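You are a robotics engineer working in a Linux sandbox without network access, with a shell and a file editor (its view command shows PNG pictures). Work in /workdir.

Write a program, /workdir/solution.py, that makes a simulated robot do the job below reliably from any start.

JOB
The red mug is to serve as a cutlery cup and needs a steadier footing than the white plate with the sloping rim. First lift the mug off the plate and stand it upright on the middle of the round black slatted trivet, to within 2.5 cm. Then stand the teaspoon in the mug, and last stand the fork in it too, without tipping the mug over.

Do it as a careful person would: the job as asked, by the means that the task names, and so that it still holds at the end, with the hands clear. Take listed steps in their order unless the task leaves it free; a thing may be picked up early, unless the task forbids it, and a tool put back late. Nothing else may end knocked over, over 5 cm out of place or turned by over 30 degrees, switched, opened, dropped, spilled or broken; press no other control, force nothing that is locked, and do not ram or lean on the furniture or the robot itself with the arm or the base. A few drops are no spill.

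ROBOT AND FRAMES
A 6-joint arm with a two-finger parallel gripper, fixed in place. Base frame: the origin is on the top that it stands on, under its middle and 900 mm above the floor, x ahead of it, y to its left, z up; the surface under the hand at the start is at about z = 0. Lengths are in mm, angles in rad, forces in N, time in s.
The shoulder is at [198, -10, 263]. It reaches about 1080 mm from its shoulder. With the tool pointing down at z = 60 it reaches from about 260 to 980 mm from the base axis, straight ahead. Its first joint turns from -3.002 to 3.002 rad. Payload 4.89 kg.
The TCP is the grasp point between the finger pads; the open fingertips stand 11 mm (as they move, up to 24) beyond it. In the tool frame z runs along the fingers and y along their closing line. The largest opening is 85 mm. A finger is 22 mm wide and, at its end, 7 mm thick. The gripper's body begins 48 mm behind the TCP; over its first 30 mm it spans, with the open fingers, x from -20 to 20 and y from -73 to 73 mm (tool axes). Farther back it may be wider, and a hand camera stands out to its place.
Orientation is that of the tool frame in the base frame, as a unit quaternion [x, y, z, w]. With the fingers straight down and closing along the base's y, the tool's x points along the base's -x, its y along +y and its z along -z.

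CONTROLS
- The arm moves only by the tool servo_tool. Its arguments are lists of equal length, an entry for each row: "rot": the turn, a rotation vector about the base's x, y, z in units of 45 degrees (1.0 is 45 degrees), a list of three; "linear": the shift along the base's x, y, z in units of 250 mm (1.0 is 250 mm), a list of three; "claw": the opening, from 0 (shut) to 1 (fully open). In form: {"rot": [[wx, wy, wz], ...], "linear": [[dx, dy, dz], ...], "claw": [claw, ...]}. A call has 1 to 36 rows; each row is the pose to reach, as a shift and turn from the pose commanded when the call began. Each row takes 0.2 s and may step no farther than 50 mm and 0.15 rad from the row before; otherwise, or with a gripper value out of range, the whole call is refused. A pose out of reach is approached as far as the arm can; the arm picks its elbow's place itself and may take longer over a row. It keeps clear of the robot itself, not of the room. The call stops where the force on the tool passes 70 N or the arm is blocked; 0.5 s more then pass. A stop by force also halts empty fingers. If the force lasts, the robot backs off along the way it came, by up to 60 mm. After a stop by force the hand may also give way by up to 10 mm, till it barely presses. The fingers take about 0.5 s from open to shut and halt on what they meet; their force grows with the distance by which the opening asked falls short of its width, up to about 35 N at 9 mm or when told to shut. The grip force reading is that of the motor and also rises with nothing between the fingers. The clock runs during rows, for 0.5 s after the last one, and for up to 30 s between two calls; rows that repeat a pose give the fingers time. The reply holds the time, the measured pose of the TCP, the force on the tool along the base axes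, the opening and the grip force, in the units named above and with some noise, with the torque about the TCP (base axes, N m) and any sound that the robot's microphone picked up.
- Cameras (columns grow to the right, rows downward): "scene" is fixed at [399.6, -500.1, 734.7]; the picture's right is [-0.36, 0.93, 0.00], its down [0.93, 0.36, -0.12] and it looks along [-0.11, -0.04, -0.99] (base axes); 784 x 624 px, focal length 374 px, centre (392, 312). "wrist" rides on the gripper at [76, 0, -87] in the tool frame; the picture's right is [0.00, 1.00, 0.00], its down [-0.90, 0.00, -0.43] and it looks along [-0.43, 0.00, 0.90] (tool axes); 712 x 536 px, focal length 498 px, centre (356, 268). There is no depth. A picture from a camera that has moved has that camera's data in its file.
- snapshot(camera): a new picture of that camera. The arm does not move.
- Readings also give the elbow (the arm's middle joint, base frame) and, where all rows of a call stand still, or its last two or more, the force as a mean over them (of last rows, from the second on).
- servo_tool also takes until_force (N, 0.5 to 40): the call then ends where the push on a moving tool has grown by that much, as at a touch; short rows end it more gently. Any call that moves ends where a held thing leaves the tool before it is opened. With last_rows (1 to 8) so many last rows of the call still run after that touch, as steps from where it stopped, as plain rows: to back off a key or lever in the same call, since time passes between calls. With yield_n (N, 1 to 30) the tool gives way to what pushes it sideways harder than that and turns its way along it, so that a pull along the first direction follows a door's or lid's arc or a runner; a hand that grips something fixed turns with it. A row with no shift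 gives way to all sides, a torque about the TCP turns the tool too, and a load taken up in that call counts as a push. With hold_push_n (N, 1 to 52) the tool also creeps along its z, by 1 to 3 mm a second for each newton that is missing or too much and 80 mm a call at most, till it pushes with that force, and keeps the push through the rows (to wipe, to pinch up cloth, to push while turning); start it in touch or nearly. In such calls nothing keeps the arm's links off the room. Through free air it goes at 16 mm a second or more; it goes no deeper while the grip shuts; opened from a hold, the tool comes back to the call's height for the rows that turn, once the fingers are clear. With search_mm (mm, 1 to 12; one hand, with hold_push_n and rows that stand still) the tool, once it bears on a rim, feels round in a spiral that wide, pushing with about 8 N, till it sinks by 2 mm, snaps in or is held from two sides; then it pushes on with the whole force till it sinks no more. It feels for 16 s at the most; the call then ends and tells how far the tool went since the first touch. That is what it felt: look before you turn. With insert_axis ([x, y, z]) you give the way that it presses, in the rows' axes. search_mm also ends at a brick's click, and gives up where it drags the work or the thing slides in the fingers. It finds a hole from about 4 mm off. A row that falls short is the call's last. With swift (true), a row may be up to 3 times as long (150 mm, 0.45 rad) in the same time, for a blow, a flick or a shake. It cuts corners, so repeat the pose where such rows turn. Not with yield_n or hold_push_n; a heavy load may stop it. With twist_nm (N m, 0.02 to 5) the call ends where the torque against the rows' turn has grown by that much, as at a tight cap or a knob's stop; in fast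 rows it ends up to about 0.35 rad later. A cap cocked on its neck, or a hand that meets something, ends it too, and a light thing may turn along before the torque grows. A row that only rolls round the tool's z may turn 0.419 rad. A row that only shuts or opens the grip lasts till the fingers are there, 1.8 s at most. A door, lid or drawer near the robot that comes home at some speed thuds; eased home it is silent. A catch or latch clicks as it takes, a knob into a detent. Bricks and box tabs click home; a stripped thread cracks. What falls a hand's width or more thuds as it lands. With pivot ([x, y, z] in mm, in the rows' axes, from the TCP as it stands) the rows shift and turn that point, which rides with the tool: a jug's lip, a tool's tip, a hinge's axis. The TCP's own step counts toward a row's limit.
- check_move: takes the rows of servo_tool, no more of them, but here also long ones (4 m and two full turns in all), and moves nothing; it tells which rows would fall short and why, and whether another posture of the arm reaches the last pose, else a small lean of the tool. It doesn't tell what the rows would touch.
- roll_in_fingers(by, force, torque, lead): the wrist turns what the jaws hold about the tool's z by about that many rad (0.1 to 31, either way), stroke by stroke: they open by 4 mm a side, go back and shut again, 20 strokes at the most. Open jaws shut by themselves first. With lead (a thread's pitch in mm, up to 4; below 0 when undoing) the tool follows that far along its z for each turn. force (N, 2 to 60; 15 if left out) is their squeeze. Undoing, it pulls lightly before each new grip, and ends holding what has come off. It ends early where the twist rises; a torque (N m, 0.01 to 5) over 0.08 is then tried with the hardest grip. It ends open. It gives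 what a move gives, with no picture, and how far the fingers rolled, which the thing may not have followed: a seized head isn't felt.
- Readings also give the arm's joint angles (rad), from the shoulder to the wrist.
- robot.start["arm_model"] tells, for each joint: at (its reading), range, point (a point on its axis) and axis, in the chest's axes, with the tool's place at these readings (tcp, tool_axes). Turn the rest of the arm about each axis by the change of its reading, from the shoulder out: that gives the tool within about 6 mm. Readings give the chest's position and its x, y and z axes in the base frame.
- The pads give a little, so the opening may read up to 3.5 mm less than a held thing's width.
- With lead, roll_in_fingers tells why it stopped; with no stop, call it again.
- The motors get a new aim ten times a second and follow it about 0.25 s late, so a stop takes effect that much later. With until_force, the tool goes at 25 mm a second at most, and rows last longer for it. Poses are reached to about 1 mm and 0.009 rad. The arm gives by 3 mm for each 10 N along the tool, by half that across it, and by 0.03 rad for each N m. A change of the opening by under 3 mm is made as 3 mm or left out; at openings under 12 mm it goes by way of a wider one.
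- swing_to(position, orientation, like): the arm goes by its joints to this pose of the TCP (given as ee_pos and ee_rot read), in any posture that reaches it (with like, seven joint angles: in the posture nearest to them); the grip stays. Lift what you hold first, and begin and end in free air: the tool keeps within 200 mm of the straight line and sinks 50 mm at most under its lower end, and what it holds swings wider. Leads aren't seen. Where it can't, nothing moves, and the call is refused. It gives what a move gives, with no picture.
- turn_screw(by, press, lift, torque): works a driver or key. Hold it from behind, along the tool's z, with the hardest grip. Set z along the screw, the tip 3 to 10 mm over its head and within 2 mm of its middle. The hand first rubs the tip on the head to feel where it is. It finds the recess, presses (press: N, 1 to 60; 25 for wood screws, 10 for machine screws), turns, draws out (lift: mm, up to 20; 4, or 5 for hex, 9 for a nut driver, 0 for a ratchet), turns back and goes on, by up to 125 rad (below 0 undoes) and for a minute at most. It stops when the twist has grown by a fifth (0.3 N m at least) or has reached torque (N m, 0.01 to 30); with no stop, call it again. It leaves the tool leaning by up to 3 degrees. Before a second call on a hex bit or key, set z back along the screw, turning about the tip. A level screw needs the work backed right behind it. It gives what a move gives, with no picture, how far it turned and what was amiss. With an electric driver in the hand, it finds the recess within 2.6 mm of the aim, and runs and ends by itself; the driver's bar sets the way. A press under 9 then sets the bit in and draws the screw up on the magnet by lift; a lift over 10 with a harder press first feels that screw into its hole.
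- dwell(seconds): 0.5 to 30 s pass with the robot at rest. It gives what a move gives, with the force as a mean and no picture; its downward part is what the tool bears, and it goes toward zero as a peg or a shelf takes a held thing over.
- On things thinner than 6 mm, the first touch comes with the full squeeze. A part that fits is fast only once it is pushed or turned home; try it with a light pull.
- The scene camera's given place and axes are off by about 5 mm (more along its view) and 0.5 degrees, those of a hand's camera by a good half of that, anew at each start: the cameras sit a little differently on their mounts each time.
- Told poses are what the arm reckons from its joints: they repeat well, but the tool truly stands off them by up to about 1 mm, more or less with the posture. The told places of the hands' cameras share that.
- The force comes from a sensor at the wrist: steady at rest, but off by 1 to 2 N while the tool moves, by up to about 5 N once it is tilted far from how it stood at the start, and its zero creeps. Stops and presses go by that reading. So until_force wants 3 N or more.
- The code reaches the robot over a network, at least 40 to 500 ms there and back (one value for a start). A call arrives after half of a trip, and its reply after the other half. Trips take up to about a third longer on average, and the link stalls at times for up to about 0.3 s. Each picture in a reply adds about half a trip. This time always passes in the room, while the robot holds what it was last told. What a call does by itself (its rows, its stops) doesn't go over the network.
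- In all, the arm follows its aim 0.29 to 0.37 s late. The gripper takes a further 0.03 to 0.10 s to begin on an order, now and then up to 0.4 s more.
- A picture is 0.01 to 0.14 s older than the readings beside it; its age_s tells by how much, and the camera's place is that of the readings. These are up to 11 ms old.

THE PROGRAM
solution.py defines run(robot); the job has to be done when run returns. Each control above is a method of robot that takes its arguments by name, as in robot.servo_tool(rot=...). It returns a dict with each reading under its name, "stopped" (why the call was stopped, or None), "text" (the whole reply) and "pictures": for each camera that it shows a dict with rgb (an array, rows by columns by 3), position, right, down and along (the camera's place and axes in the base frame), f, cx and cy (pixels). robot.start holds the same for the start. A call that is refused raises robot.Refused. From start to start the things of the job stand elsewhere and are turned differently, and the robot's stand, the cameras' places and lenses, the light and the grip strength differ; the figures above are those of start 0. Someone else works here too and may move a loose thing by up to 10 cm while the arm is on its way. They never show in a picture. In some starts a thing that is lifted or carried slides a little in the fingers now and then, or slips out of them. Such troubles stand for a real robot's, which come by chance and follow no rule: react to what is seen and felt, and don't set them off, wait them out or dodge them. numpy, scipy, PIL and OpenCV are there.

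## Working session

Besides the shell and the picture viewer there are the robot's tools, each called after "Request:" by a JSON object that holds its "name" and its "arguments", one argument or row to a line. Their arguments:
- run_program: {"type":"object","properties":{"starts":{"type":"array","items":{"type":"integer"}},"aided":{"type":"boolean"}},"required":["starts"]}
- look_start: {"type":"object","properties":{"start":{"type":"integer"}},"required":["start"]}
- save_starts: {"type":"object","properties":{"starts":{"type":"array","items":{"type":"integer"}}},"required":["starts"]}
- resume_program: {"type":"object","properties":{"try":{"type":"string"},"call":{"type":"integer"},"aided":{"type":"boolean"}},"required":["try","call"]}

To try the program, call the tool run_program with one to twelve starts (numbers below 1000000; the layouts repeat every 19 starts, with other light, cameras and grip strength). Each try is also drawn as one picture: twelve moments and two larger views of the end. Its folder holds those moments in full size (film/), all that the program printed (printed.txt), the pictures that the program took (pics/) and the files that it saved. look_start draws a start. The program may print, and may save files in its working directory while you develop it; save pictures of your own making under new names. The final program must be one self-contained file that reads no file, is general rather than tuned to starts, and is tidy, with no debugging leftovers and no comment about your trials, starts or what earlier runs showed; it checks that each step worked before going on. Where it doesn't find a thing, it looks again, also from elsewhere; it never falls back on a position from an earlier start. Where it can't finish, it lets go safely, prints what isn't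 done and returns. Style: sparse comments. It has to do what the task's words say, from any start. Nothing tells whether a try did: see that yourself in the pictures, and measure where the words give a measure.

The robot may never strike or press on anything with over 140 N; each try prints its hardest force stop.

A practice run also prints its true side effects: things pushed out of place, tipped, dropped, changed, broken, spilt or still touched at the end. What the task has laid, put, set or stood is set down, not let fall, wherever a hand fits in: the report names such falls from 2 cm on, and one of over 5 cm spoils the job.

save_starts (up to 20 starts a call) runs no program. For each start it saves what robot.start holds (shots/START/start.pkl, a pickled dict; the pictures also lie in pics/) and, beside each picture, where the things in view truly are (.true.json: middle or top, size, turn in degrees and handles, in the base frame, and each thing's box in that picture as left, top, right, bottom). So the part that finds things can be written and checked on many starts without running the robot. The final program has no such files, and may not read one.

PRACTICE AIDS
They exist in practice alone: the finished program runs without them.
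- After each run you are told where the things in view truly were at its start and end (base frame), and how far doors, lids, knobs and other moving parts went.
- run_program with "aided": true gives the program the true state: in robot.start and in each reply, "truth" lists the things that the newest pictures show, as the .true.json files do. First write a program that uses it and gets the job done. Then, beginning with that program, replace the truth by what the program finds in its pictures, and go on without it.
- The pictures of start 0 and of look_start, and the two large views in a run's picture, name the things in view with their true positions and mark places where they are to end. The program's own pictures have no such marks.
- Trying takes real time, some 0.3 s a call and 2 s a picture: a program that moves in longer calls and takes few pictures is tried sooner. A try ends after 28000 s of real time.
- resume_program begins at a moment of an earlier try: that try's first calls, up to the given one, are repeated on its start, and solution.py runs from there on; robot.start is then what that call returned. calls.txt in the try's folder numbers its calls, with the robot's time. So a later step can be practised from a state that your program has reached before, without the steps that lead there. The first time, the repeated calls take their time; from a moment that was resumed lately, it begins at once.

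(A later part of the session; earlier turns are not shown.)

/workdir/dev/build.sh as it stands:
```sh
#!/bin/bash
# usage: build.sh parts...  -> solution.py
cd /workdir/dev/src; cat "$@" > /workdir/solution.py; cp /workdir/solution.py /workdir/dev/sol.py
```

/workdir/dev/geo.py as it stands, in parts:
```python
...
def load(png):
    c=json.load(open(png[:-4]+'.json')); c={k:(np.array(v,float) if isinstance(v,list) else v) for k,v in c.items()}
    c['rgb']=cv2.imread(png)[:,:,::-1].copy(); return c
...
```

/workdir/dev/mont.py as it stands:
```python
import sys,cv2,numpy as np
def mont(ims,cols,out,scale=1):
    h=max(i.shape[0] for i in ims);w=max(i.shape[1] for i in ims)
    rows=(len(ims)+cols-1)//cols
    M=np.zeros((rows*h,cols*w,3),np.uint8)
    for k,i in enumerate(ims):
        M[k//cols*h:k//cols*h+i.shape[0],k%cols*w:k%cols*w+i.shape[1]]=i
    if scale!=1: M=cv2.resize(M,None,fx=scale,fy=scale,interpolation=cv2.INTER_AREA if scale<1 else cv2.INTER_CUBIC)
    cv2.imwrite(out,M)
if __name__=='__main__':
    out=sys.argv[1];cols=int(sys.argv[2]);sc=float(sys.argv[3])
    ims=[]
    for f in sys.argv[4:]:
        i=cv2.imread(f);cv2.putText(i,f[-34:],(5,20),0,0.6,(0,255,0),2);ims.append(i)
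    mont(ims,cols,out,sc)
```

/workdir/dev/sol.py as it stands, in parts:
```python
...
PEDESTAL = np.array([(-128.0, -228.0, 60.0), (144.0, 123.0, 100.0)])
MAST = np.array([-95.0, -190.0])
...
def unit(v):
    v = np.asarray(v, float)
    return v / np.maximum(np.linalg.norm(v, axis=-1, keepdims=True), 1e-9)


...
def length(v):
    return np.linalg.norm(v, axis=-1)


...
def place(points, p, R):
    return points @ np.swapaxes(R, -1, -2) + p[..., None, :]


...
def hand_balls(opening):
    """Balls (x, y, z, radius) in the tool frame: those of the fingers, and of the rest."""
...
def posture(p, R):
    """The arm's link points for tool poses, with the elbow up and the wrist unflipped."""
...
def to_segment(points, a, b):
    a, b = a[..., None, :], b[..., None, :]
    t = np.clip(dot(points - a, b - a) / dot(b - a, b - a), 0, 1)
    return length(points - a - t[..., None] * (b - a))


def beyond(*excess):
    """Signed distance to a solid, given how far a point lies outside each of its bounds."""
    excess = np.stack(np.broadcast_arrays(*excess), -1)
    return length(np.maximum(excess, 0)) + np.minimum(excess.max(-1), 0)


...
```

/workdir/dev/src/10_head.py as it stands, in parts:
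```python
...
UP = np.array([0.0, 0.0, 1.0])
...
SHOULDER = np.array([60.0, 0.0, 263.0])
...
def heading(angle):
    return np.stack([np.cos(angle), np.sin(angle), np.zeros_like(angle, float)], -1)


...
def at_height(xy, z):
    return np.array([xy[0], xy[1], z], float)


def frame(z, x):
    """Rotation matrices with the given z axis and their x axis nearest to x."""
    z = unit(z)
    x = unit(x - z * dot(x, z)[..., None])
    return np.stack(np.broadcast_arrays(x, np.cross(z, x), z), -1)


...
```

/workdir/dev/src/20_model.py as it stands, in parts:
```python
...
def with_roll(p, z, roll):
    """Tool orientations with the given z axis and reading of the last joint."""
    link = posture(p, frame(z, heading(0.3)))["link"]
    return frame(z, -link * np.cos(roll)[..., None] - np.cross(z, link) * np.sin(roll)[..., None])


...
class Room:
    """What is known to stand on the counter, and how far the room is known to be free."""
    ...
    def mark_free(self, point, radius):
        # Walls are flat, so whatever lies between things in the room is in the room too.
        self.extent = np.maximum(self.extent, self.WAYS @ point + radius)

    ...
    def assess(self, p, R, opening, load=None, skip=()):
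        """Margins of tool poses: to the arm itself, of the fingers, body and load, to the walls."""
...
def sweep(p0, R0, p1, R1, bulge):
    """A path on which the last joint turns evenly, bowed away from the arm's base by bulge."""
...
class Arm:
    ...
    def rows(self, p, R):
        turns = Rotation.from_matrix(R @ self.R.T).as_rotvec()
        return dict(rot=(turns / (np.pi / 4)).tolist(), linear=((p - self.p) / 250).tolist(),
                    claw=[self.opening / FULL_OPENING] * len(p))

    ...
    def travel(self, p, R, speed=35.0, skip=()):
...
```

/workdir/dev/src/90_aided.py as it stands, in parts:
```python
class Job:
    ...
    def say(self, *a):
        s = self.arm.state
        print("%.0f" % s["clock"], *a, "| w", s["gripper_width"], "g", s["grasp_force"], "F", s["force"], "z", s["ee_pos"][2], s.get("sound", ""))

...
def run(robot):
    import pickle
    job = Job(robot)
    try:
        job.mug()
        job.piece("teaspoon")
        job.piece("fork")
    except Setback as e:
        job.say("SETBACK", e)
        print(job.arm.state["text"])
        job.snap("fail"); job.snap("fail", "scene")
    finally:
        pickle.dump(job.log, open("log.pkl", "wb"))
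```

View /workdir/runs/005_start7/film.png

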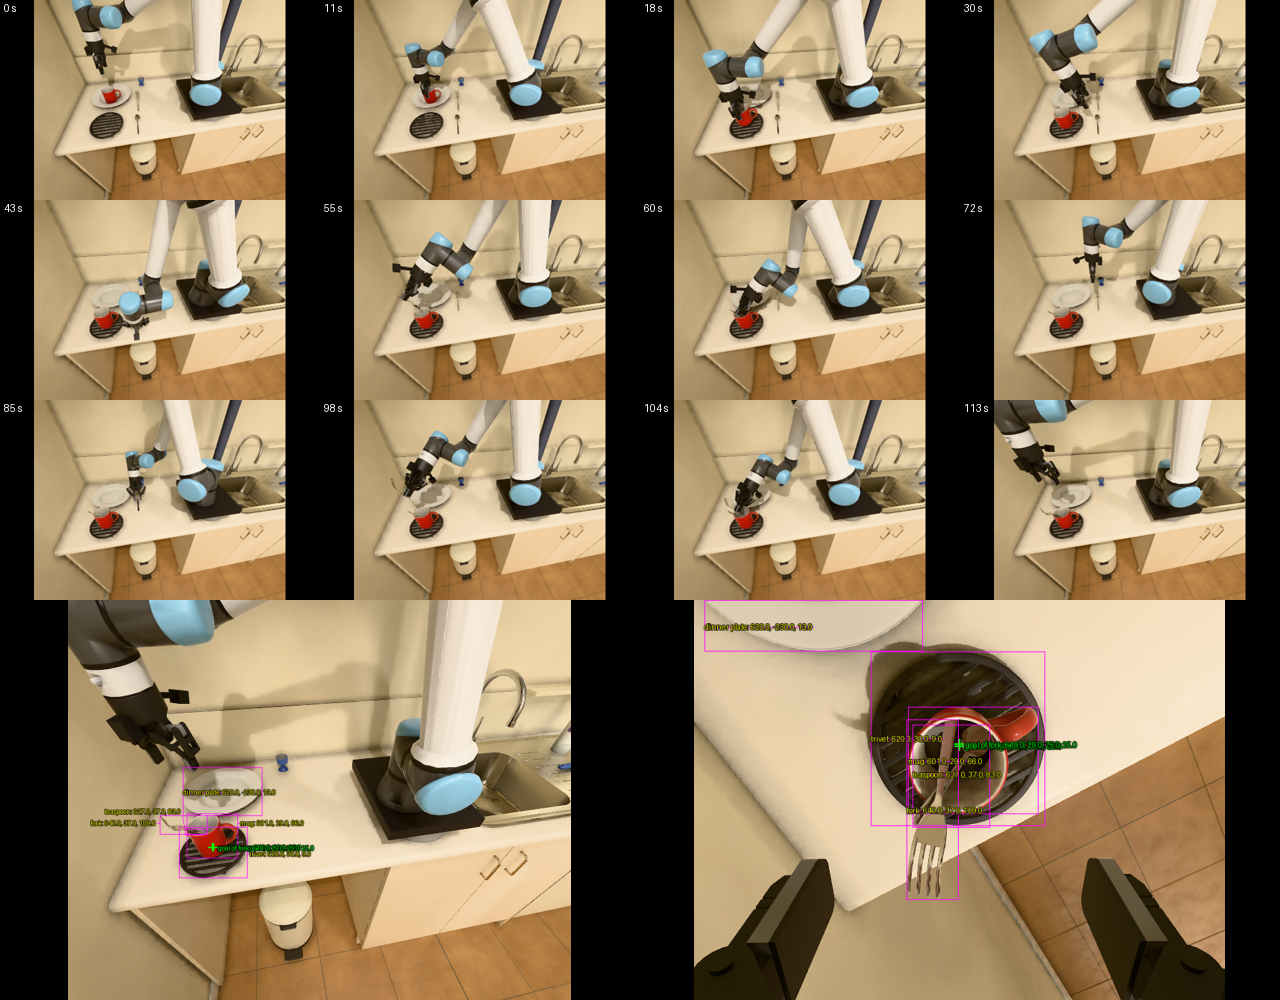

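```bash
cd /workdir; d=runs/005_start7; head -8 $d/printed.txt | cut -c1-200; wc -l solution.py; ls $d; python3 dev/mont.py dev/a.png 5 0.5 $(ls $d/pics/*wrist.png | tail -n +2)
```

```text
11 down None | w 85.0 g 0.0 F [0.2, -0.1, 0.2] z 80.5 
13 gripped | w 77.2 g 24.0 F [-0.4, 0.4, 0.4] z 80.4 
15 lift None | w 77.2 g 23.5 F [0.1, -0.4, -3.2] z 118.3 
18 carry None | w 77.2 g 24.2 F [0.1, -0.2, -2.8] z 118.5 
{'name': 'mug', 'centre': [602.0, 29.0, 92.0], 'size': [116.0, 78.0, 95.0], 'yaw': 179.0, 'tilt': 0, 'foot_top_z': [44.0, 139.0], 'handles': [[548.0, 30.0, 100.0]]} [620.5  30.1 118.5]
21 set stopped in row 7: the force on the tool changed by as much as was asked; the commanded pose now lies on the row's line, as far along as the tool got | w 77.2 g 23.5 F [0.1, -0.4, -2.1] z 92.3 
24 up None | w 85.0 g 0.0 F [-0.1, 0.2, 0.1] z 163.7 
teaspoon end 1 s -27 tilt 20 roll 0 side 1.0 cost 0.9
687 solution.py
calls.txt
film
film.png
log.pkl
pics
printed.txt
solution.py
```

View /workdir/dev/a.png

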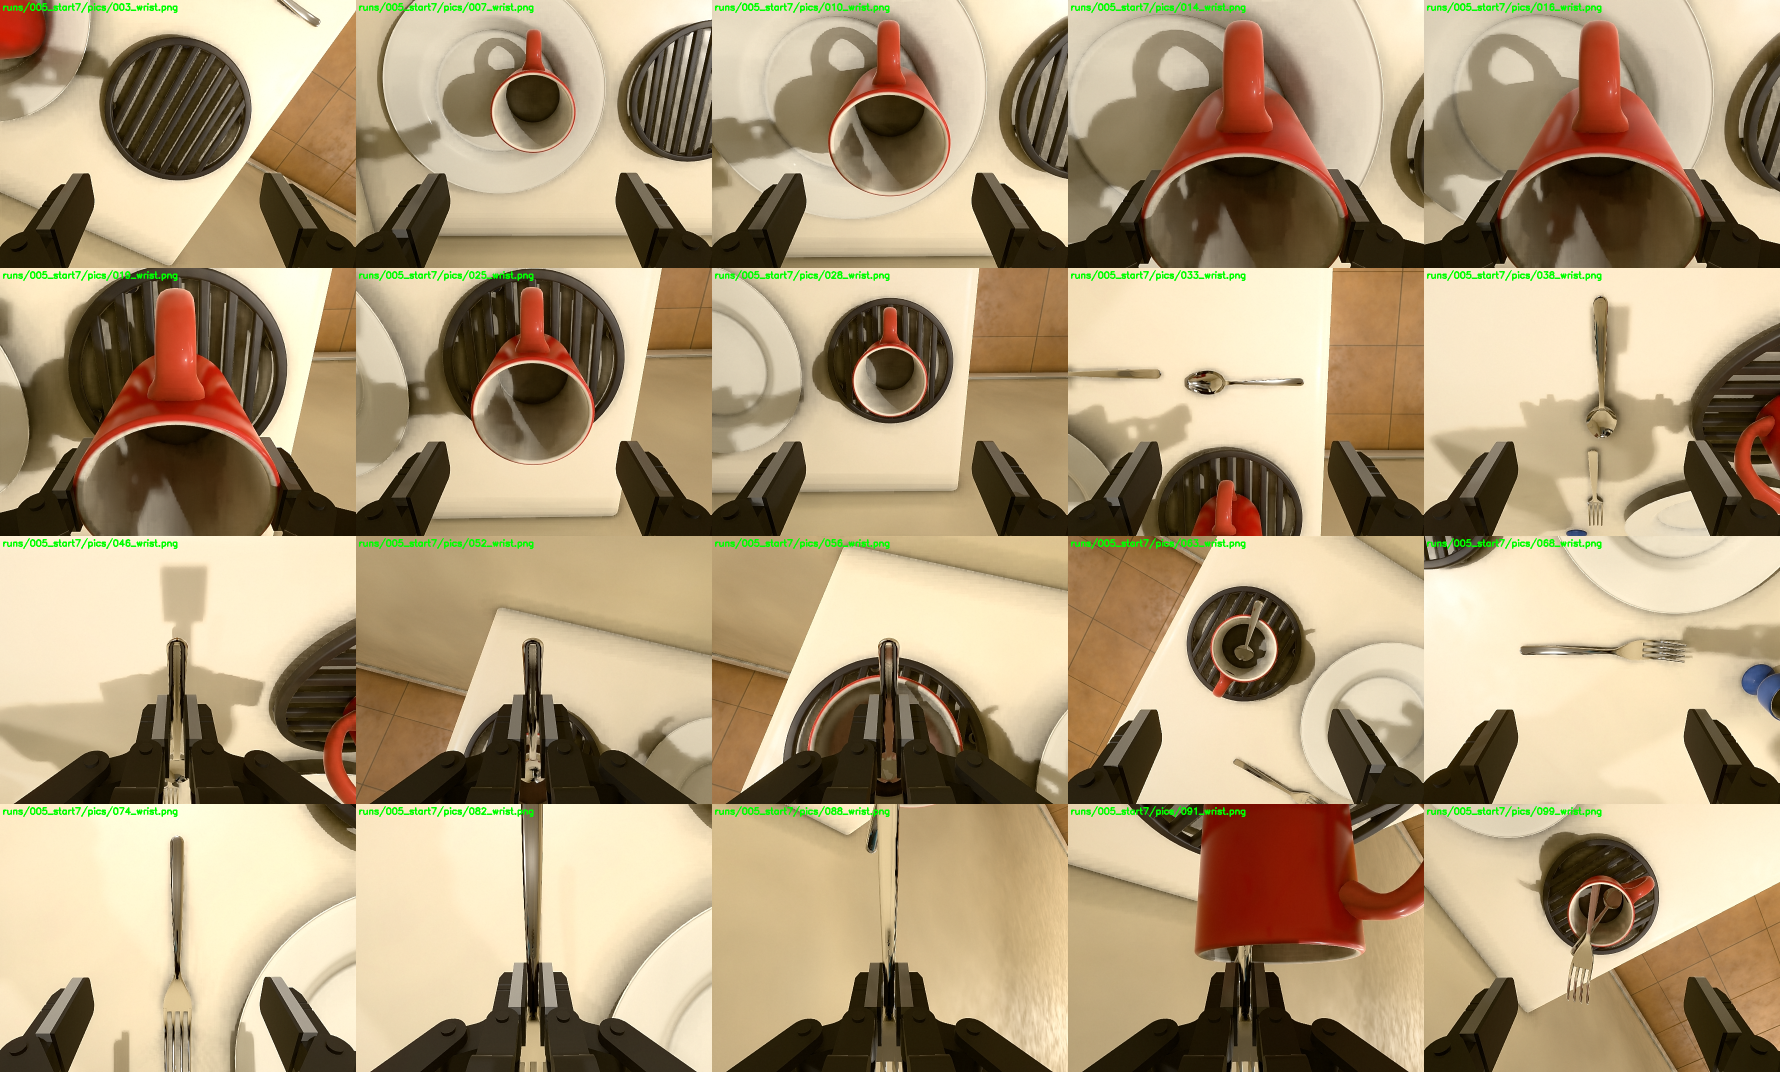

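```bash
cd /workdir/dev/src; python3 - <<'E'
s=open('90_aided.py').read()
s=s.replace('''    import pickle
    job = Job(robot)''','''    import pickle, builtins, warnings
    warnings.simplefilter("ignore")
    global print
    f = open("log.txt", "w")
    print = lambda *a: builtins.print(*a, file=f, flush=True)
    job = Job(robot)''')
s=s.replace('''print("%.0f" % s["clock"], *a,''','''print("%.0f" % s["clock"], *[("TOUCH" if isinstance(x,str) and "as much as was asked" in x else x) for x in a],''').replace('s.get("sound", "")','[l for l in s["text"].split("\\n") if "sound" in l or "hear" in l]')
s=s.replace('''        pickle.dump(job.log''','''        for e in job.log:
            e["pic"] = dict(e["pic"]); e["pic"]["rgb"] = cv2.imencode(".png", e["pic"]["rgb"])[1]
        pickle.dump(job.log''')
open('90_aided.py','w').write(s)
E
cd ..; ./build.sh 10_head.py 20_model.py 30_plan.py 35_plan2.py 90_aided.py; df -h /workdir | tail -1
```

```text
/dev/vda        252G  1.5G   80G   2% /
```

Request:
{"name": "run_program", "arguments": {
  "starts": [0,1,2,3,4,6,15,18],
  "aided": true
}}

```text
start 0: the program ran to its end; ended at 113 s after 83 calls; force stops 0; side effects: none; picture: runs/006_start0/film.png
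truly, at the start (base frame, mm): mug middle [318.0, -557.0, 54.0], turned 135.0 degrees; trivet middle [484.0, -392.0, 9.0], turned 135.0 degrees; teaspoon middle [158.0, -284.0, 7.0], turned -157.0 degrees; clean mug top [330.0, -569.0, 13.0], turned 135.0 degrees; fork middle [248.0, -317.0, 11.0], turned 52.0 degrees; egg cup middle [60.0, -506.0, 31.0], turned 135.0 degrees; dinner plate middle [301.0, -576.0, 13.0], turned 135.0 degrees
truly, at the end (base frame, mm): mug middle [471.0, -379.0, 66.0], turned 135.0 degrees; trivet middle [484.0, -392.0, 9.0], turned 135.0 degrees; teaspoon middle [492.0, -397.0, 83.0], turned 176.0 degrees; clean mug top [483.0, -392.0, 25.0], turned 135.0 degrees; fork middle [508.0, -392.0, 110.0], turned -32.0 degrees; dinner plate middle [301.0, -576.0, 13.0], turned 135.0 degrees

start 1: the program ran to its end; ended at 116 s after 83 calls; force stops 0; side effects: none; picture: runs/006_start1/film.png
truly, at the start (base frame, mm): mug middle [564.0, -187.0, 54.0], turned -180.0 degrees; trivet middle [562.0, 97.0, 9.0], turned 31.0 degrees; teaspoon middle [339.0, 128.0, 7.0], turned -151.0 degrees; clean mug top [582.0, -187.0, 13.0], turned -180.0 degrees; fork middle [262.0, -140.0, 11.0], turned -102.0 degrees; egg cup middle [315.0, -300.0, 31.0], turned 180.0 degrees; dinner plate middle [535.0, -180.0, 13.0], turned 180.0 degrees
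truly, at the end (base frame, mm): mug middle [544.0, 98.0, 66.0], turned -180.0 degrees; trivet middle [562.0, 97.0, 9.0], turned 31.0 degrees; teaspoon middle [571.0, 106.0, 83.0], turned -104.0 degrees; clean mug top [562.0, 98.0, 25.0], turned -180.0 degrees; fork middle [569.0, 122.0, 110.0], turned 41.0 degrees; dinner plate middle [535.0, -180.0, 13.0], turned -180.0 degrees

start 2: the program ran to its end; ended at 117 s after 81 calls; force stops 0; side effects: none; picture: runs/006_start2/film.png
truly, at the start (base frame, mm): mug middle [419.0, -88.0, 54.0], turned -180.0 degrees; trivet middle [575.0, 197.0, 9.0], turned 123.0 degrees; teaspoon middle [286.0, 217.0, 7.0], turned -99.0 degrees; clean mug top [437.0, -88.0, 13.0], turned -180.0 degrees; fork middle [242.0, 28.0, 11.0], turned 91.0 degrees; dinner plate middle [440.0, -80.0, 13.0], turned 180.0 degrees
truly, at the end (base frame, mm): mug middle [557.0, 197.0, 66.0], turned -180.0 degrees; trivet middle [575.0, 197.0, 9.0], turned 123.0 degrees; teaspoon middle [579.0, 211.0, 85.0], turned -105.0 degrees; clean mug top [575.0, 197.0, 25.0], turned -180.0 degrees; fork middle [193.0, 6.0, 11.0], turned 94.0 degrees; dinner plate middle [440.0, -80.0, 13.0], turned -180.0 degrees

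start 3: the program ran to its end; ended at 123 s after 85 calls; force stops 0; side effects: none; picture: runs/006_start3/film.png
truly, at the start (base frame, mm): mug middle [612.0, -259.0, 54.0], turned -180.0 degrees; trivet middle [759.0, 30.0, 9.0], turned 14.0 degrees; teaspoon middle [458.0, 76.0, 7.0], turned -134.0 degrees; clean mug top [630.0, -259.0, 13.0], turned -180.0 degrees; fork middle [358.0, -162.0, 11.0], turned -146.0 degrees; dinner plate middle [620.0, -281.0, 13.0], turned 180.0 degrees; egg cup middle [400.0, -401.0, 31.0], turned 180.0 degrees
truly, at the end (base frame, mm): mug middle [741.0, 29.0, 66.0], turned -180.0 degrees; trivet middle [759.0, 30.0, 9.0], turned 14.0 degrees; teaspoon middle [769.0, 34.0, 83.0], turned -120.0 degrees; clean mug top [759.0, 29.0, 25.0], turned -180.0 degrees; fork middle [773.0, 46.0, 109.0], turned 27.0 degrees; dinner plate middle [620.0, -281.0, 13.0], turned 180.0 degrees

start 4: the program ran to its end; ended at 115 s after 80 calls; force stops 0; side effects: none; picture: runs/006_start4/film.png
truly, at the start (base frame, mm): mug middle [52.0, -475.0, 54.0], turned 90.0 degrees; trivet middle [294.0, -574.0, 9.0], turned 103.0 degrees; teaspoon middle [369.0, -324.0, 7.0], turned -86.0 degrees; clean mug top [52.0, -493.0, 13.0], turned 90.0 degrees; fork middle [208.0, -252.0, 11.0], turned 7.0 degrees; dinner plate middle [20.0, -522.0, 13.0], turned 90.0 degrees; egg cup middle [-100.0, -302.0, 31.0], turned 90.0 degrees
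truly, at the end (base frame, mm): mug middle [294.0, -556.0, 66.0], turned 90.0 degrees; trivet middle [294.0, -574.0, 9.0], turned 103.0 degrees; teaspoon middle [303.0, -580.0, 83.0], turned 179.0 degrees; clean mug top [294.0, -574.0, 25.0], turned 90.0 degrees; fork middle [316.0, -577.0, 110.0], turned -35.0 degrees; dinner plate middle [20.0, -522.0, 13.0], turned 90.0 degrees

start 6: the program ran to its end; ended at 128 s after 81 calls; force stops 0; side effects: none; picture: runs/006_start6/film.png
truly, at the start (base frame, mm): mug middle [538.0, -201.0, 54.0], turned -180.0 degrees; trivet middle [639.0, 53.0, 9.0], turned -10.0 degrees; teaspoon middle [397.0, -12.0, 7.0], turned -164.0 degrees; clean mug top [556.0, -201.0, 13.0], turned -180.0 degrees; fork middle [245.0, -187.0, 11.0], turned -53.0 degrees; egg cup middle [350.0, -344.0, 31.0], turned 180.0 degrees; dinner plate middle [570.0, -224.0, 13.0], turned 180.0 degrees
truly, at the end (base frame, mm): mug middle [621.0, 52.0, 66.0], turned 180.0 degrees; trivet middle [639.0, 53.0, 9.0], turned -10.0 degrees; teaspoon middle [332.0, -22.0, 7.0], turned -165.0 degrees; clean mug top [639.0, 52.0, 25.0], turned 180.0 degrees; fork middle [244.0, -185.0, 11.0], turned -53.0 degrees; dinner plate middle [570.0, -224.0, 13.0], turned -180.0 degrees

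start 15: the program ran to its end; ended at 114 s after 80 calls; force stops 0; side effects: none; picture: runs/006_start15/film.png
truly, at the start (base frame, mm): mug middle [545.0, -250.0, 54.0], turned 180.0 degrees; trivet middle [510.0, 67.0, 9.0], turned -80.0 degrees; teaspoon middle [350.0, -131.0, 7.0], turned 115.0 degrees; clean mug top [563.0, -250.0, 13.0], turned 180.0 degrees; fork middle [297.0, -292.0, 11.0], turned -179.0 degrees; dinner plate middle [566.0, -230.0, 13.0], turned 180.0 degrees
truly, at the end (base frame, mm): mug middle [494.0, 67.0, 66.0], turned -180.0 degrees; trivet middle [510.0, 67.0, 9.0], turned -80.0 degrees; teaspoon middle [520.0, 58.0, 83.0], turned 168.0 degrees; clean mug top [512.0, 67.0, 25.0], turned -180.0 degrees; fork middle [532.0, 58.0, 109.0], turned -47.0 degrees; dinner plate middle [566.0, -230.0, 13.0], turned 180.0 degrees

start 18: the program ran to its end; ended at 7 s after 8 calls; force stops 0; side effects: none; picture: runs/006_start18/film.png
truly, at the start (base frame, mm): mug middle [42.0, -484.0, 54.0], turned 90.0 degrees; trivet middle [298.0, -616.0, 9.0], turned 89.0 degrees; teaspoon middle [265.0, -291.0, 7.0], turned -125.0 degrees; fork middle [50.0, -269.0, 11.0], turned -15.0 degrees; dinner plate middle [20.0, -482.0, 13.0], turned 90.0 degrees; egg cup middle [-100.0, -262.0, 31.0], turned 90.0 degrees
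truly, at the end (base frame, mm): mug middle [42.0, -484.0, 54.0], turned 90.0 degrees; trivet middle [298.0, -616.0, 9.0], turned 89.0 degrees; teaspoon middle [265.0, -291.0, 7.0], turned -125.0 degrees; clean mug top [42.0, -502.0, 13.0], turned 90.0 degrees; fork middle [50.0, -269.0, 11.0], turned -15.0 degrees; dinner plate middle [20.0, -482.0, 13.0], turned 90.0 degrees; egg cup middle [-100.0, -262.0, 31.0], turned 90.0 degrees
```

```bash
cd /workdir; for s in 2 6; do echo == $s; sed 's/\.0\b//g' runs/006_start$s/log.txt | grep -v "^{" | tail -n +7| cut -c1-220; done; echo == 18; cut -c1-200 runs/006_start18/log.txt; grep -E "REJ|MOVED|SETB|failed" runs/006_*/log.txt; grep -E "^off" runs/006_start{0,1,3,4,15}/log.txt | awk '{$1="";print}' | tr '\n' ';'
```

```text
== 2
teaspoon end 1 s -27 tilt 20 roll 0 side 1 cost 0.9
46 touch TOUCH [0.6 0.3 0.1] | w 26 g 0.1 F [0.8, 0.3, 0.8] z 26.2 []
49 gripped [0.2 0.1 1.2] | w 8 g 30.9 F [1.1, -0.1, 0] z 27.3 []
51 lift None | w 8 g 31 F [0.5, 0.4, -0.4] z 77 []
off [ 0.1 -0.4  0.3] tilt 2 nan
stand cost 0.2 route 0.9 tau 45
58 over | w 8 g 30.6 F [-2.9, -3.5, -0.9] z 234 []
off [0.4 0.7 0.6] tilt 65 65
63 in None [-0.2  0.2  0.2] | w 8 g 30.7 F [-2.1, -3.4, -0.6] z 127.7 []
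off [0.1 0.5 0.7] tilt 65 65
67 out None | w 19.6 g 0 F [-2, -2.7, -0.8] z 163.1 []
fork end -1 s 6 tilt 44 roll 7 side 1 cost 4
88 touch TOUCH [ 0.6  0.6 -0.3] | w 26 g 0.1 F [-0.2, 0.6, 1.7] z 27.6 []
91 gripped [ 0.1  0.5 -0.3] | w 0 g 23.9 F [0.7, 0.5, -0.1] z 27.6 []
94 lift None | w 0 g 24.1 F [0.7, 0.5, -0.4] z 78.4 []
off [-21.5  49.5 -50.8] tilt 0 0
stand cost 2.1 route 1 tau 14
104 over | w 0 g 24.4 F [0.5, -0.1, -0.1] z 243.1 []
off [ -13.3 -148.8 -411. ] tilt 0 59
109 in None [0.8 0.  0.2] | w 0 g 24 F [0.4, 0.5, 0.6] z 142.2 []
off [  85.7 -153.1 -378.3] tilt 0 59
113 out None | w 20.1 g 0 F [0.6, 0.2, -0.4] z 190.8 []
== 6
teaspoon end 1 s -27 tilt 20 roll -0 side -1 cost 1.2
49 touch TOUCH [-0.1  0.2  0.3] | w 26.4 g 0 F [0.7, -0.3, 2.3] z 26.4 []
52 gripped [-0.3  0.1  1.3] | w 0 g 31 F [0.2, -0.1, 1.5] z 27.4 []
54 lift None | w 0 g 31 F [0.8, 0, -0.6] z 77.2 []
off [ 65.7  -8.2 -49.6] tilt 0 0
stand cost 0.2 route 0.8 tau 45
61 over | w 0 g 30.7 F [0.5, -0.1, 0.2] z 234.2 []
off [304.3 150.2 200. ] tilt 0 65
67 in None [0.1 0.1 0.3] | w 0 g 31.3 F [0.6, 0.4, 0.3] z 127.5 []
off [198.  150.1 224.5] tilt 0 65
72 out None | w 20.1 g 0.1 F [0.1, 0.5, -0.3] z 162 []
fork end -1 s 6 tilt 20 roll -0 side 1 cost 0.6
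99 touch TOUCH [0.2 0.  0.3] | w 26.4 g 0.1 F [0.5, -0.8, 0.9] z 26.4 []
102 gripped [0.2 0.  0.7] | w 7.6 g 41.4 F [-0.4, -0.2, -0.2] z 26.8 []
103 lift stopped in row 5: the held thing left the tool; the commanded pose is now the measured one | w 0 g 30.4 F [-0.2, 0.5, -0.4] z 60.7 []
off [ -2.8   0.3 -33.9] tilt 0 0
stand cost 0.5 route 1.1 tau 38
  REJECTED 1.065166495415625
stand cost 0.5 route 1.2 tau 38
113 over | w 0 g 30.2 F [0.8, -0.9, -0.3] z 237.8 []
off [-327.7  395.1  130. ] tilt 0 58
119 in None [ 0.1 -0.7 -0.1] | w 0 g 30.4 F [0.8, -0.2, 0.7] z 136.6 []
off [-228.6  395.   163.9] tilt 0 58
123 out None | w 20.1 g 0 F [-0.1, -0.1, -0.2] z 176.5 []
== 18
6 SETBACK no clear way | w 85.3 g 0.0 F [-0.5, -2.3, -0.6] z 224.8 []
clock: 6.1
ee_pos: [75.2, -501.9, 224.8]
ee_rot: [-0.001, 0.988, 0.001, -0.153]
force: [-0.5, -2.3, -0.6]
torque: [0.31, -0.03, -0.09]
gripper_width: 85.3
grasp_force: 0.0
joint angles: [-1.663, 0.175, 0.0, 2.021, 2.224, 1.876, -1.67]
elbow: [60.0, -73.9, 681.9]
joints allow a turn about the tool's z of: [4.712, -1.396]
chest position: [0.0, -0.1, 263.1]
chest axes: [[1.0, 0.0, 0.0], [0.0, 1.0, 0.0], [0.0, 0.0, 1.0]]
runs/006_start0/log.txt:MUG MOVED [ 331.08147545 -570.08147545  101.        ] [ 307.08147545 -598.08147545  101.        ]
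runs/006_start1/log.txt:  REJECTED 0.19253322107400123
runs/006_start1/log.txt:  REJECTED 0.32936601855960557
runs/006_start18/log.txt:6 SETBACK no clear way | w 85.3 g 0.0 F [-0.5, -2.3, -0.6] z 224.8 []
runs/006_start3/log.txt:  REJECTED 0.1919479062271823
runs/006_start3/log.txt:  REJECTED 0.23176362451631302
runs/006_start3/log.txt:  REJECTED 0.19174347894172583
runs/006_start3/log.txt:  REJECTED 0.21519729431253917
runs/006_start6/log.txt:  REJECTED 1.065166495415625
 [-0.5 0.5 0.4] tilt 0 nan; [ 0.2 0. -0. ] tilt 65 65; [0.3 0.5 0. ] tilt 65 65; [-0.1 -0.1 0.1] tilt 0 nan; [-0.2 0.2 0.3] tilt 73 73; [-0.7 -0.2 0.1] tilt 74 74; [-0.1 0.1 0.3] tilt 1 0; [ 0.4 0.3 -0.4] tilt 65 65; [ 0.1 -0.1 -0.6] tilt 65 65; [ 0.8 0.2 -0.7] tilt 0 0; [ 0.6 -0.2 -1. ] tilt 73 73; [ 1.4 -0.2 -0.8] tilt 73 73; [-0.2 -0.3 0.5] tilt 1 nan; [-0.3 0.1 0.7] tilt 65 65; [-0.4 0.6 0.1] tilt 65 65; [ 0.1 0. -0. ] tilt 0 nan; [ 0.1 -0.2 0.3] tilt 73 73; [-0.2 -0.2 0.6] tilt 73 73; [0.2 0.2 0. ] tilt 1 nan; [0.2 0.2 0.7] tilt 65 65; [-0.4 0.2 0.2] tilt 65 65; [ 0.1 -0.1 0.3] tilt 0 0; [ 0.3 -1. -0.4] tilt 74 74; [-0.2 -0.7 0.3] tilt 73 73; [0.3 0.2 0.6] tilt 0 0; [-0.3 0.5 -0.1] tilt 65 65; [-0.1 -0.1 -0.1] tilt 65 65; [0.4 1.3 0.4] tilt 0 0; [-2.4 1.3 -1.2] tilt 67 73; [-2.5 0.7 -1.7] tilt 67 73;
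```

```bash
cd /workdir/dev/src; cat > 91_calib.py <<'E'
def run(robot):
    import pickle
    room=Room(); arm=Arm(robot,room); room.mark_free(np.zeros(3),2000)
    arm.travel(np.array([520,-100,200.]),frame(-UP,heading(np.pi)))
    rng=np.random.default_rng(1); out=[]
    while len(out)<700:
        az=np.radians(rng.uniform(-110,45)); z=rng.choice([25,25,60,110,200])
        t=np.radians(rng.uniform(0,58)); d=rng.uniform(-np.pi,np.pi)
        zt=-UP*np.cos(t)-heading(d)*np.sin(t)
        p0=at_height(SHOULDER+heading(az)*620,z); p1=at_height(SHOULDER+heading(az)*110,z)
        R=with_roll(p0,zt,np.array(rng.uniform(-2.6,2.6)))
        m=room.assess(p0,R,26)
        if m['own']<10 or m['body']<5: continue
        arm.opening=26
        a=sweep(arm.p,arm.R,p0,R,0); k=np.linspace(0,len(a[0])-1,5).astype(int)[1:]
        P=np.vstack([a[0][k],p1]); RR=np.concatenate([a[1][k],R[None]])
        try: txt=robot.check_move(**arm.rows(P,RR))['text']
        except robot.Refused as e: continue
        out.append((p0,p1,R,txt))
    pickle.dump(out,open('cal.pkl','wb'))
E
cd ..; ./build.sh 10_head.py 20_model.py 91_calib.py
```

```text
(no output)
```

Request:
{"name": "run_program", "arguments": {
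  "starts": [7],
  "aided": true
}}

```text
start 7: the program ran to its end; ended at 52 s after 702 calls; force stops 0; side effects: none; picture: runs/007_start7/film.png
truly, at the start (base frame, mm): mug middle [602.0, -183.0, 54.0], turned 179.0 degrees; trivet middle [620.0, 30.0, 9.0], turned 180.0 degrees; teaspoon middle [450.0, 50.0, 7.0], turned -90.0 degrees; clean mug top [620.0, -183.0, 13.0], turned 179.0 degrees; fork middle [440.0, -150.0, 11.0], turned -90.0 degrees; dinner plate middle [620.0, -230.0, 13.0], turned 180.0 degrees; egg cup middle [400.0, -350.0, 31.0], turned 180.0 degrees
truly, at the end (base frame, mm): mug middle [602.0, -183.0, 54.0], turned 179.0 degrees; trivet middle [620.0, 30.0, 9.0], turned 180.0 degrees; teaspoon middle [450.0, 50.0, 7.0], turned -90.0 degrees; clean mug top [620.0, -183.0, 13.0], turned 179.0 degrees; fork middle [440.0, -150.0, 11.0], turned -90.0 degrees; dinner plate middle [620.0, -230.0, 13.0], turned 180.0 degrees; egg cup middle [400.0, -350.0, 31.0], turned 180.0 degrees
```

```bash
cd /workdir/dev; cat > t5.py <<'E'
import sol as S,numpy as np,pickle,re,collections
from sol import *
D=pickle.load(open('../runs/007_start7/cal.pkl','rb'))
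B=[];why=collections.Counter()
for p0,p1,R,t in D:
    m=re.match(r'would fall short: row ([\d, ]+) \(row \d+: ([^;]+); short by ([\d.]+) mm and ([\d.]+) rad',t)
    if not m: why[t[:30]]+=1; continue
    why[m[1],m[2]]+=1
    if m[1]=='5' and float(m[4])<.03: B.append((p1+unit(p0-p1)*float(m[3]),R,m[2]))
print(why)
def terms(p,R):
    fingers,body=hand_balls(26); arm=posture(p,R); w1,left=arm['w1'],arm['left']
    hand=place(body[:,:3],p,R); rad=body[:,3]; fg=place(fingers[:,:3],p,R)
    sh=SHOULDER+138*left; w3=p-242*R[...,2]
    ped=lambda P:beyond(*np.moveaxis(np.abs(P-PEDESTAL.mean(0))-np.ptp(PEDESTAL,axis=0)/2,-1,0))
    fore=np.stack([w1+t*(arm['elbow']-w1) for t in np.linspace(0,.8,12)],-2)
    W=np.stack([arm['w2']+t*left for t in (-66,-33,0,20)]+[arm['w2']+t*arm['link'] for t in (-20,50)],-2)
    W1=np.stack([w1+t*left for t in (-20,0,40)],-2)
    T={}
    T['span']=arm['span']
    T['hand-ped']=(ped(hand)-rad).min(-1)
    T['fing-ped']=(ped(fg)-4.5).min(-1)
    T['w-ped']=ped(W).min(-1); T['w1-ped']=ped(W1).min(-1)
    T['fore-mast']=length(fore[...,:2]-MAST).min(-1)
    T['w1-mast']=length(W1[...,:2]-MAST).min(-1)
    T['hand-mast']=(length(hand[...,:2]-MAST)-rad).min(-1)
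    col=lambda P:to_segment(P,SHOULDER*[1,1,0]+0*left,SHOULDER+0*left)
    T['hand-col']=(col(hand)-rad).min(-1); T['w-col']=col(W).min(-1);T['w1-col']=col(W1).min(-1)
    shs=lambda P:to_segment(P,SHOULDER+0*left,sh+20*left)
    T['hand-sh']=(shs(hand)-rad).min(-1); T['w-sh']=shs(W).min(-1)
    up=lambda P:to_segment(P,sh,arm['elbow']+138*left)
    T['hand-up']=(up(hand)-rad).min(-1); T['w-up']=up(W).min(-1)
    T['hand-fore']=(to_segment(hand,w1,arm['elbow'])-rad).min(-1)
    return T
P=np.array([b[0] for b in B]);R=np.array([b[1] for b in B]);body=np.array(['body' in b[2] for b in B])
T=terms(P[body],R[body]); 
for k,v in T.items(): print('%10s'%k,np.percentile(v,[0,1,3,10,20,30,50]).round())
print('other',collections.Counter(b[2] for b in B))
T2=terms(P[~body],R[~body])
for k in('span','hand-fore','hand-up','w-up'): print(k,np.sort(T2[k]).round()[:25])
pickle.dump((P[body],R[body],T),open('cal2.pkl','wb'))
E
python3 t5.py
```

```text
Counter({('5', "the arm would meet the robot's body"): 608, ('4, 5', 'joint 6 at its end (1 is at the shoulder)'): 35, ('4, 5', "the arm would meet the robot's body"): 16, ('3, 4, 5', "the arm would meet the robot's body"): 14, ('3, 4, 5', 'joint 6 at its end (1 is at the shoulder)'): 12, ('5', 'joint 6 at its end (1 is at the shoulder)'): 8, 'every row is in reach': 7})
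      span [146. 147. 148. 149. 151. 153. 156.]
  hand-ped [-17.  -8.   0.  15.  29.  49.  92.]
  fing-ped [-17.  -9.   4.  28.  50.  74. 113.]
     w-ped [ 51.  58.  80. 113. 151. 170. 197.]
    w1-ped [ 47.  56.  62. 107. 151. 167. 193.]
 fore-mast [ 62.  78.  83. 102. 159. 188. 230.]
   w1-mast [ 64.  75.  78. 112. 152. 183. 237.]
 hand-mast [ 69. 110. 135. 177. 213. 251. 313.]
  hand-col [ 83.  95. 101. 120. 147. 162. 199.]
     w-col [155. 157. 160. 163. 164. 166. 169.]
    w1-col [139. 142. 146. 148. 150. 152. 155.]
   hand-sh [ 65.  70.  79.  95. 136. 162. 191.]
      w-sh [127. 128. 129. 130. 133. 135. 144.]
   hand-up [ 69.  79.  83.  97. 119. 141. 173.]
      w-up [115. 116. 117. 118. 121. 123. 130.]
 hand-fore [ 68.  80.  86.  95. 105. 113. 121.]
other Counter({"the arm would meet the robot's body": 608, 'joint 6 at its end (1 is at the shoulder)': 8})
span [150. 164. 166. 171. 195. 210. 216. 236.]
hand-fore [113. 116. 117. 118. 121. 122. 124. 124.]
hand-up [ 87.  89. 101. 123. 177. 188. 191. 227.]
w-up [118. 132. 142. 145. 161. 173. 184. 206.]
```

```bash
cd /workdir/dev; cat > t6.py <<'E'
import numpy as np,pickle
P,R,T=pickle.load(open('cal2.pkl','rb'))
K=list(T); A=np.stack([T[k] for k in K],1)
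# greedy cover: thresholds so that each boundary pose is refused by some term
th={'span':158,'w-sh':134,'w-up':121}
cov=np.zeros(len(A),bool)
for k,v in th.items(): cov|=T[k]<v
print(cov.mean()); 
for k in ('span','w-sh','w-up','w-col'): print(k,np.histogram(T[k],np.arange(T[k].min()//1,T[k].min()//1+25,2))[0], T[k].min())
th.update({'fore-mast':90,'w1-mast':82,'hand-ped':0,'fing-ped':0,'w1-ped':60,'w-ped':60})
for k,v in th.items(): cov|=T[k]<v
print(cov.mean()); print(K)
for i in np.where(~cov)[0][:45]: print(A[i].round().astype(int).tolist(),P[i].round())
E
python3 t6.py
```

```text
0.5148026315789473
span [ 15  73  67 112  39   7  12   5   4   1   5   5] 146.05830791745103
w-sh [18 64 47 66 47 13 18 23 15  5  4  9] 127.28601266068472
w-up [29 51 49 43 60 40 29  9 10  3  6  8] 115.19639921725754
w-col [  5   5   8  13  74  74 105  34  11  13   7  10] 154.57670796459198
0.6694078947368421
['span', 'hand-ped', 'fing-ped', 'w-ped', 'w1-ped', 'fore-mast', 'w1-mast', 'hand-mast', 'hand-col', 'w-col', 'w1-col', 'hand-sh', 'w-sh', 'hand-up', 'w-up', 'hand-fore']
[200, 8, 4, 249, 269, 102, 87, 167, 156, 211, 200, 142, 190, 149, 167, 124] [ 167. -210.  110.]
[170, 42, 82, 218, 251, 133, 117, 196, 150, 183, 170, 91, 165, 92, 144, 121] [ 243. -110.  110.]
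[181, 20, 22, 213, 230, 301, 393, 345, 101, 193, 181, 100, 171, 129, 151, 103] [191.  18. 110.]
[173, 139, 193, 313, 319, 240, 221, 337, 160, 185, 173, 78, 173, 85, 151, 114] [330. 105. 200.]
[251, 132, 113, 357, 359, 225, 213, 275, 134, 260, 251, 96, 249, 98, 217, 125] [245. -43. 200.]
[210, 106, 74, 344, 353, 191, 174, 195, 94, 220, 210, 71, 208, 94, 182, 122] [ 141. -112.  200.]
[158, 154, 149, 312, 316, 241, 238, 363, 160, 172, 158, 115, 150, 115, 131, 125] [288.  24. 200.]
[167, 25, 46, 187, 178, 233, 222, 292, 119, 180, 167, 163, 153, 167, 135, 125] [203. -41.  25.]
[254, 9, 36, 166, 165, 136, 126, 158, 238, 263, 254, 276, 236, 286, 210, 115] [  59. -275.   25.]
[177, 90, 145, 107, 111, 360, 349, 384, 178, 172, 159, 226, 159, 178, 150, 87] [308. -72.  25.]
[177, 35, 2, 255, 243, 247, 290, 275, 109, 190, 177, 92, 169, 99, 148, 113] [167. -53. 110.]
[280, 186, 217, 236, 240, 91, 83, 185, 360, 288, 280, 334, 261, 272, 236, 114] [ -57. -446.  200.]
[175, 147, 145, 333, 333, 244, 225, 351, 147, 188, 175, 92, 170, 93, 149, 125] [286.   5. 200.]
[172, 5, 81, 174, 193, 106, 90, 170, 229, 185, 172, 191, 156, 196, 139, 116] [ 245. -248.   60.]
[160, 94, 71, 309, 309, 204, 187, 156, 83, 173, 160, 70, 152, 106, 133, 109] [  91. -169.  200.]
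[215, 30, 26, 214, 195, 243, 258, 269, 199, 225, 215, 231, 198, 236, 177, 113] [ 199. -176.   60.]
[238, 147, 157, 329, 345, 197, 177, 278, 145, 247, 238, 87, 237, 97, 207, 120] [290. -49. 200.]
[217, 125, 93, 353, 357, 194, 303, 358, 128, 227, 217, 100, 213, 102, 186, 125] [211. 135. 200.]
[203, 140, 118, 349, 348, 241, 223, 313, 150, 214, 203, 79, 197, 80, 173, 125] [254. -52. 200.]
[203, 103, 75, 327, 340, 179, 162, 160, 98, 214, 203, 81, 201, 94, 176, 93] [  89. -121.  200.]
[185, 108, 75, 342, 343, 204, 200, 97, 113, 196, 185, 83, 181, 90, 159, 125] [  92. -172.  200.]
[165, 33, 69, 193, 198, 208, 191, 297, 129, 178, 165, 82, 155, 83, 136, 125] [237.  -0.  60.]
[158, 144, 229, 95, 107, 374, 367, 461, 216, 159, 144, 168, 150, 91, 144, 89] [392.  86. 110.]
[187, 115, 85, 344, 344, 212, 198, 243, 128, 199, 187, 76, 183, 84, 161, 125] [ 199. -138.  200.]
[194, 135, 268, 64, 70, 400, 395, 439, 197, 176, 162, 153, 194, 73, 159, 92] [388. 272. 110.]
[236, 90, 71, 323, 340, 163, 387, 344, 101, 245, 236, 97, 234, 97, 204, 115] [162.  72. 200.]
[254, 109, 78, 350, 338, 245, 305, 299, 109, 263, 254, 101, 252, 130, 219, 116] [181. -46. 200.]
[241, 88, 69, 326, 346, 169, 149, 154, 106, 250, 241, 94, 239, 118, 208, 119] [ 119. -118.  200.]
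[160, 16, 35, 175, 165, 243, 225, 281, 99, 174, 160, 113, 147, 120, 129, 125] [183.   5.  25.]
[277, 128, 286, 62, 63, 187, 169, 280, 305, 265, 256, 287, 267, 199, 246, 88] [ 379. -422.   60.]
[198, 126, 98, 349, 351, 221, 262, 377, 139, 209, 198, 88, 195, 90, 171, 125] [224. 125. 200.]
[197, 93, 70, 326, 333, 188, 170, 163, 106, 208, 197, 69, 192, 82, 168, 114] [  95. -141.  200.]
[305, 147, 122, 355, 334, 248, 345, 346, 180, 312, 305, 110, 305, 111, 260, 125] [254.  48. 200.]
[198, 124, 95, 347, 348, 215, 271, 356, 119, 209, 198, 86, 194, 95, 170, 125] [219.  63. 200.]
[270, 77, 71, 287, 314, 177, 166, 157, 110, 278, 270, 104, 269, 130, 233, 95] [  98. -117.  200.]
[242, 52, 22, 278, 258, 279, 357, 344, 122, 252, 242, 132, 237, 136, 207, 125] [195.  48. 110.]
[179, 93, 212, 83, 83, 178, 158, 264, 233, 174, 161, 207, 166, 140, 158, 89] [ 364. -286.   25.]
[209, 33, 18, 231, 211, 297, 333, 329, 128, 219, 209, 142, 199, 143, 175, 125] [193.  59.  60.]
[170, 28, 32, 253, 253, 158, 139, 224, 216, 182, 170, 190, 153, 190, 137, 125] [ 195. -245.  110.]
[187, 4, 30, 175, 185, 156, 136, 191, 167, 198, 187, 196, 169, 211, 152, 125] [ 169. -193.   25.]
[270, 92, 70, 325, 329, 222, 229, 247, 111, 278, 270, 102, 269, 112, 233, 120] [158. -78. 200.]
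[171, 16, 54, 171, 171, 185, 165, 255, 218, 184, 171, 230, 151, 205, 139, 125] [ 211. -236.   25.]
[195, 21, 40, 178, 184, 406, 405, 353, 118, 206, 195, 192, 179, 207, 160, 114] [196.  42.  25.]
[202, 115, 82, 349, 349, 202, 184, 234, 123, 213, 202, 83, 198, 86, 174, 125] [ 175. -130.  200.]
[246, 34, 12, 247, 236, 357, 409, 366, 131, 255, 246, 179, 236, 179, 207, 125] [185.  87.  60.]
```

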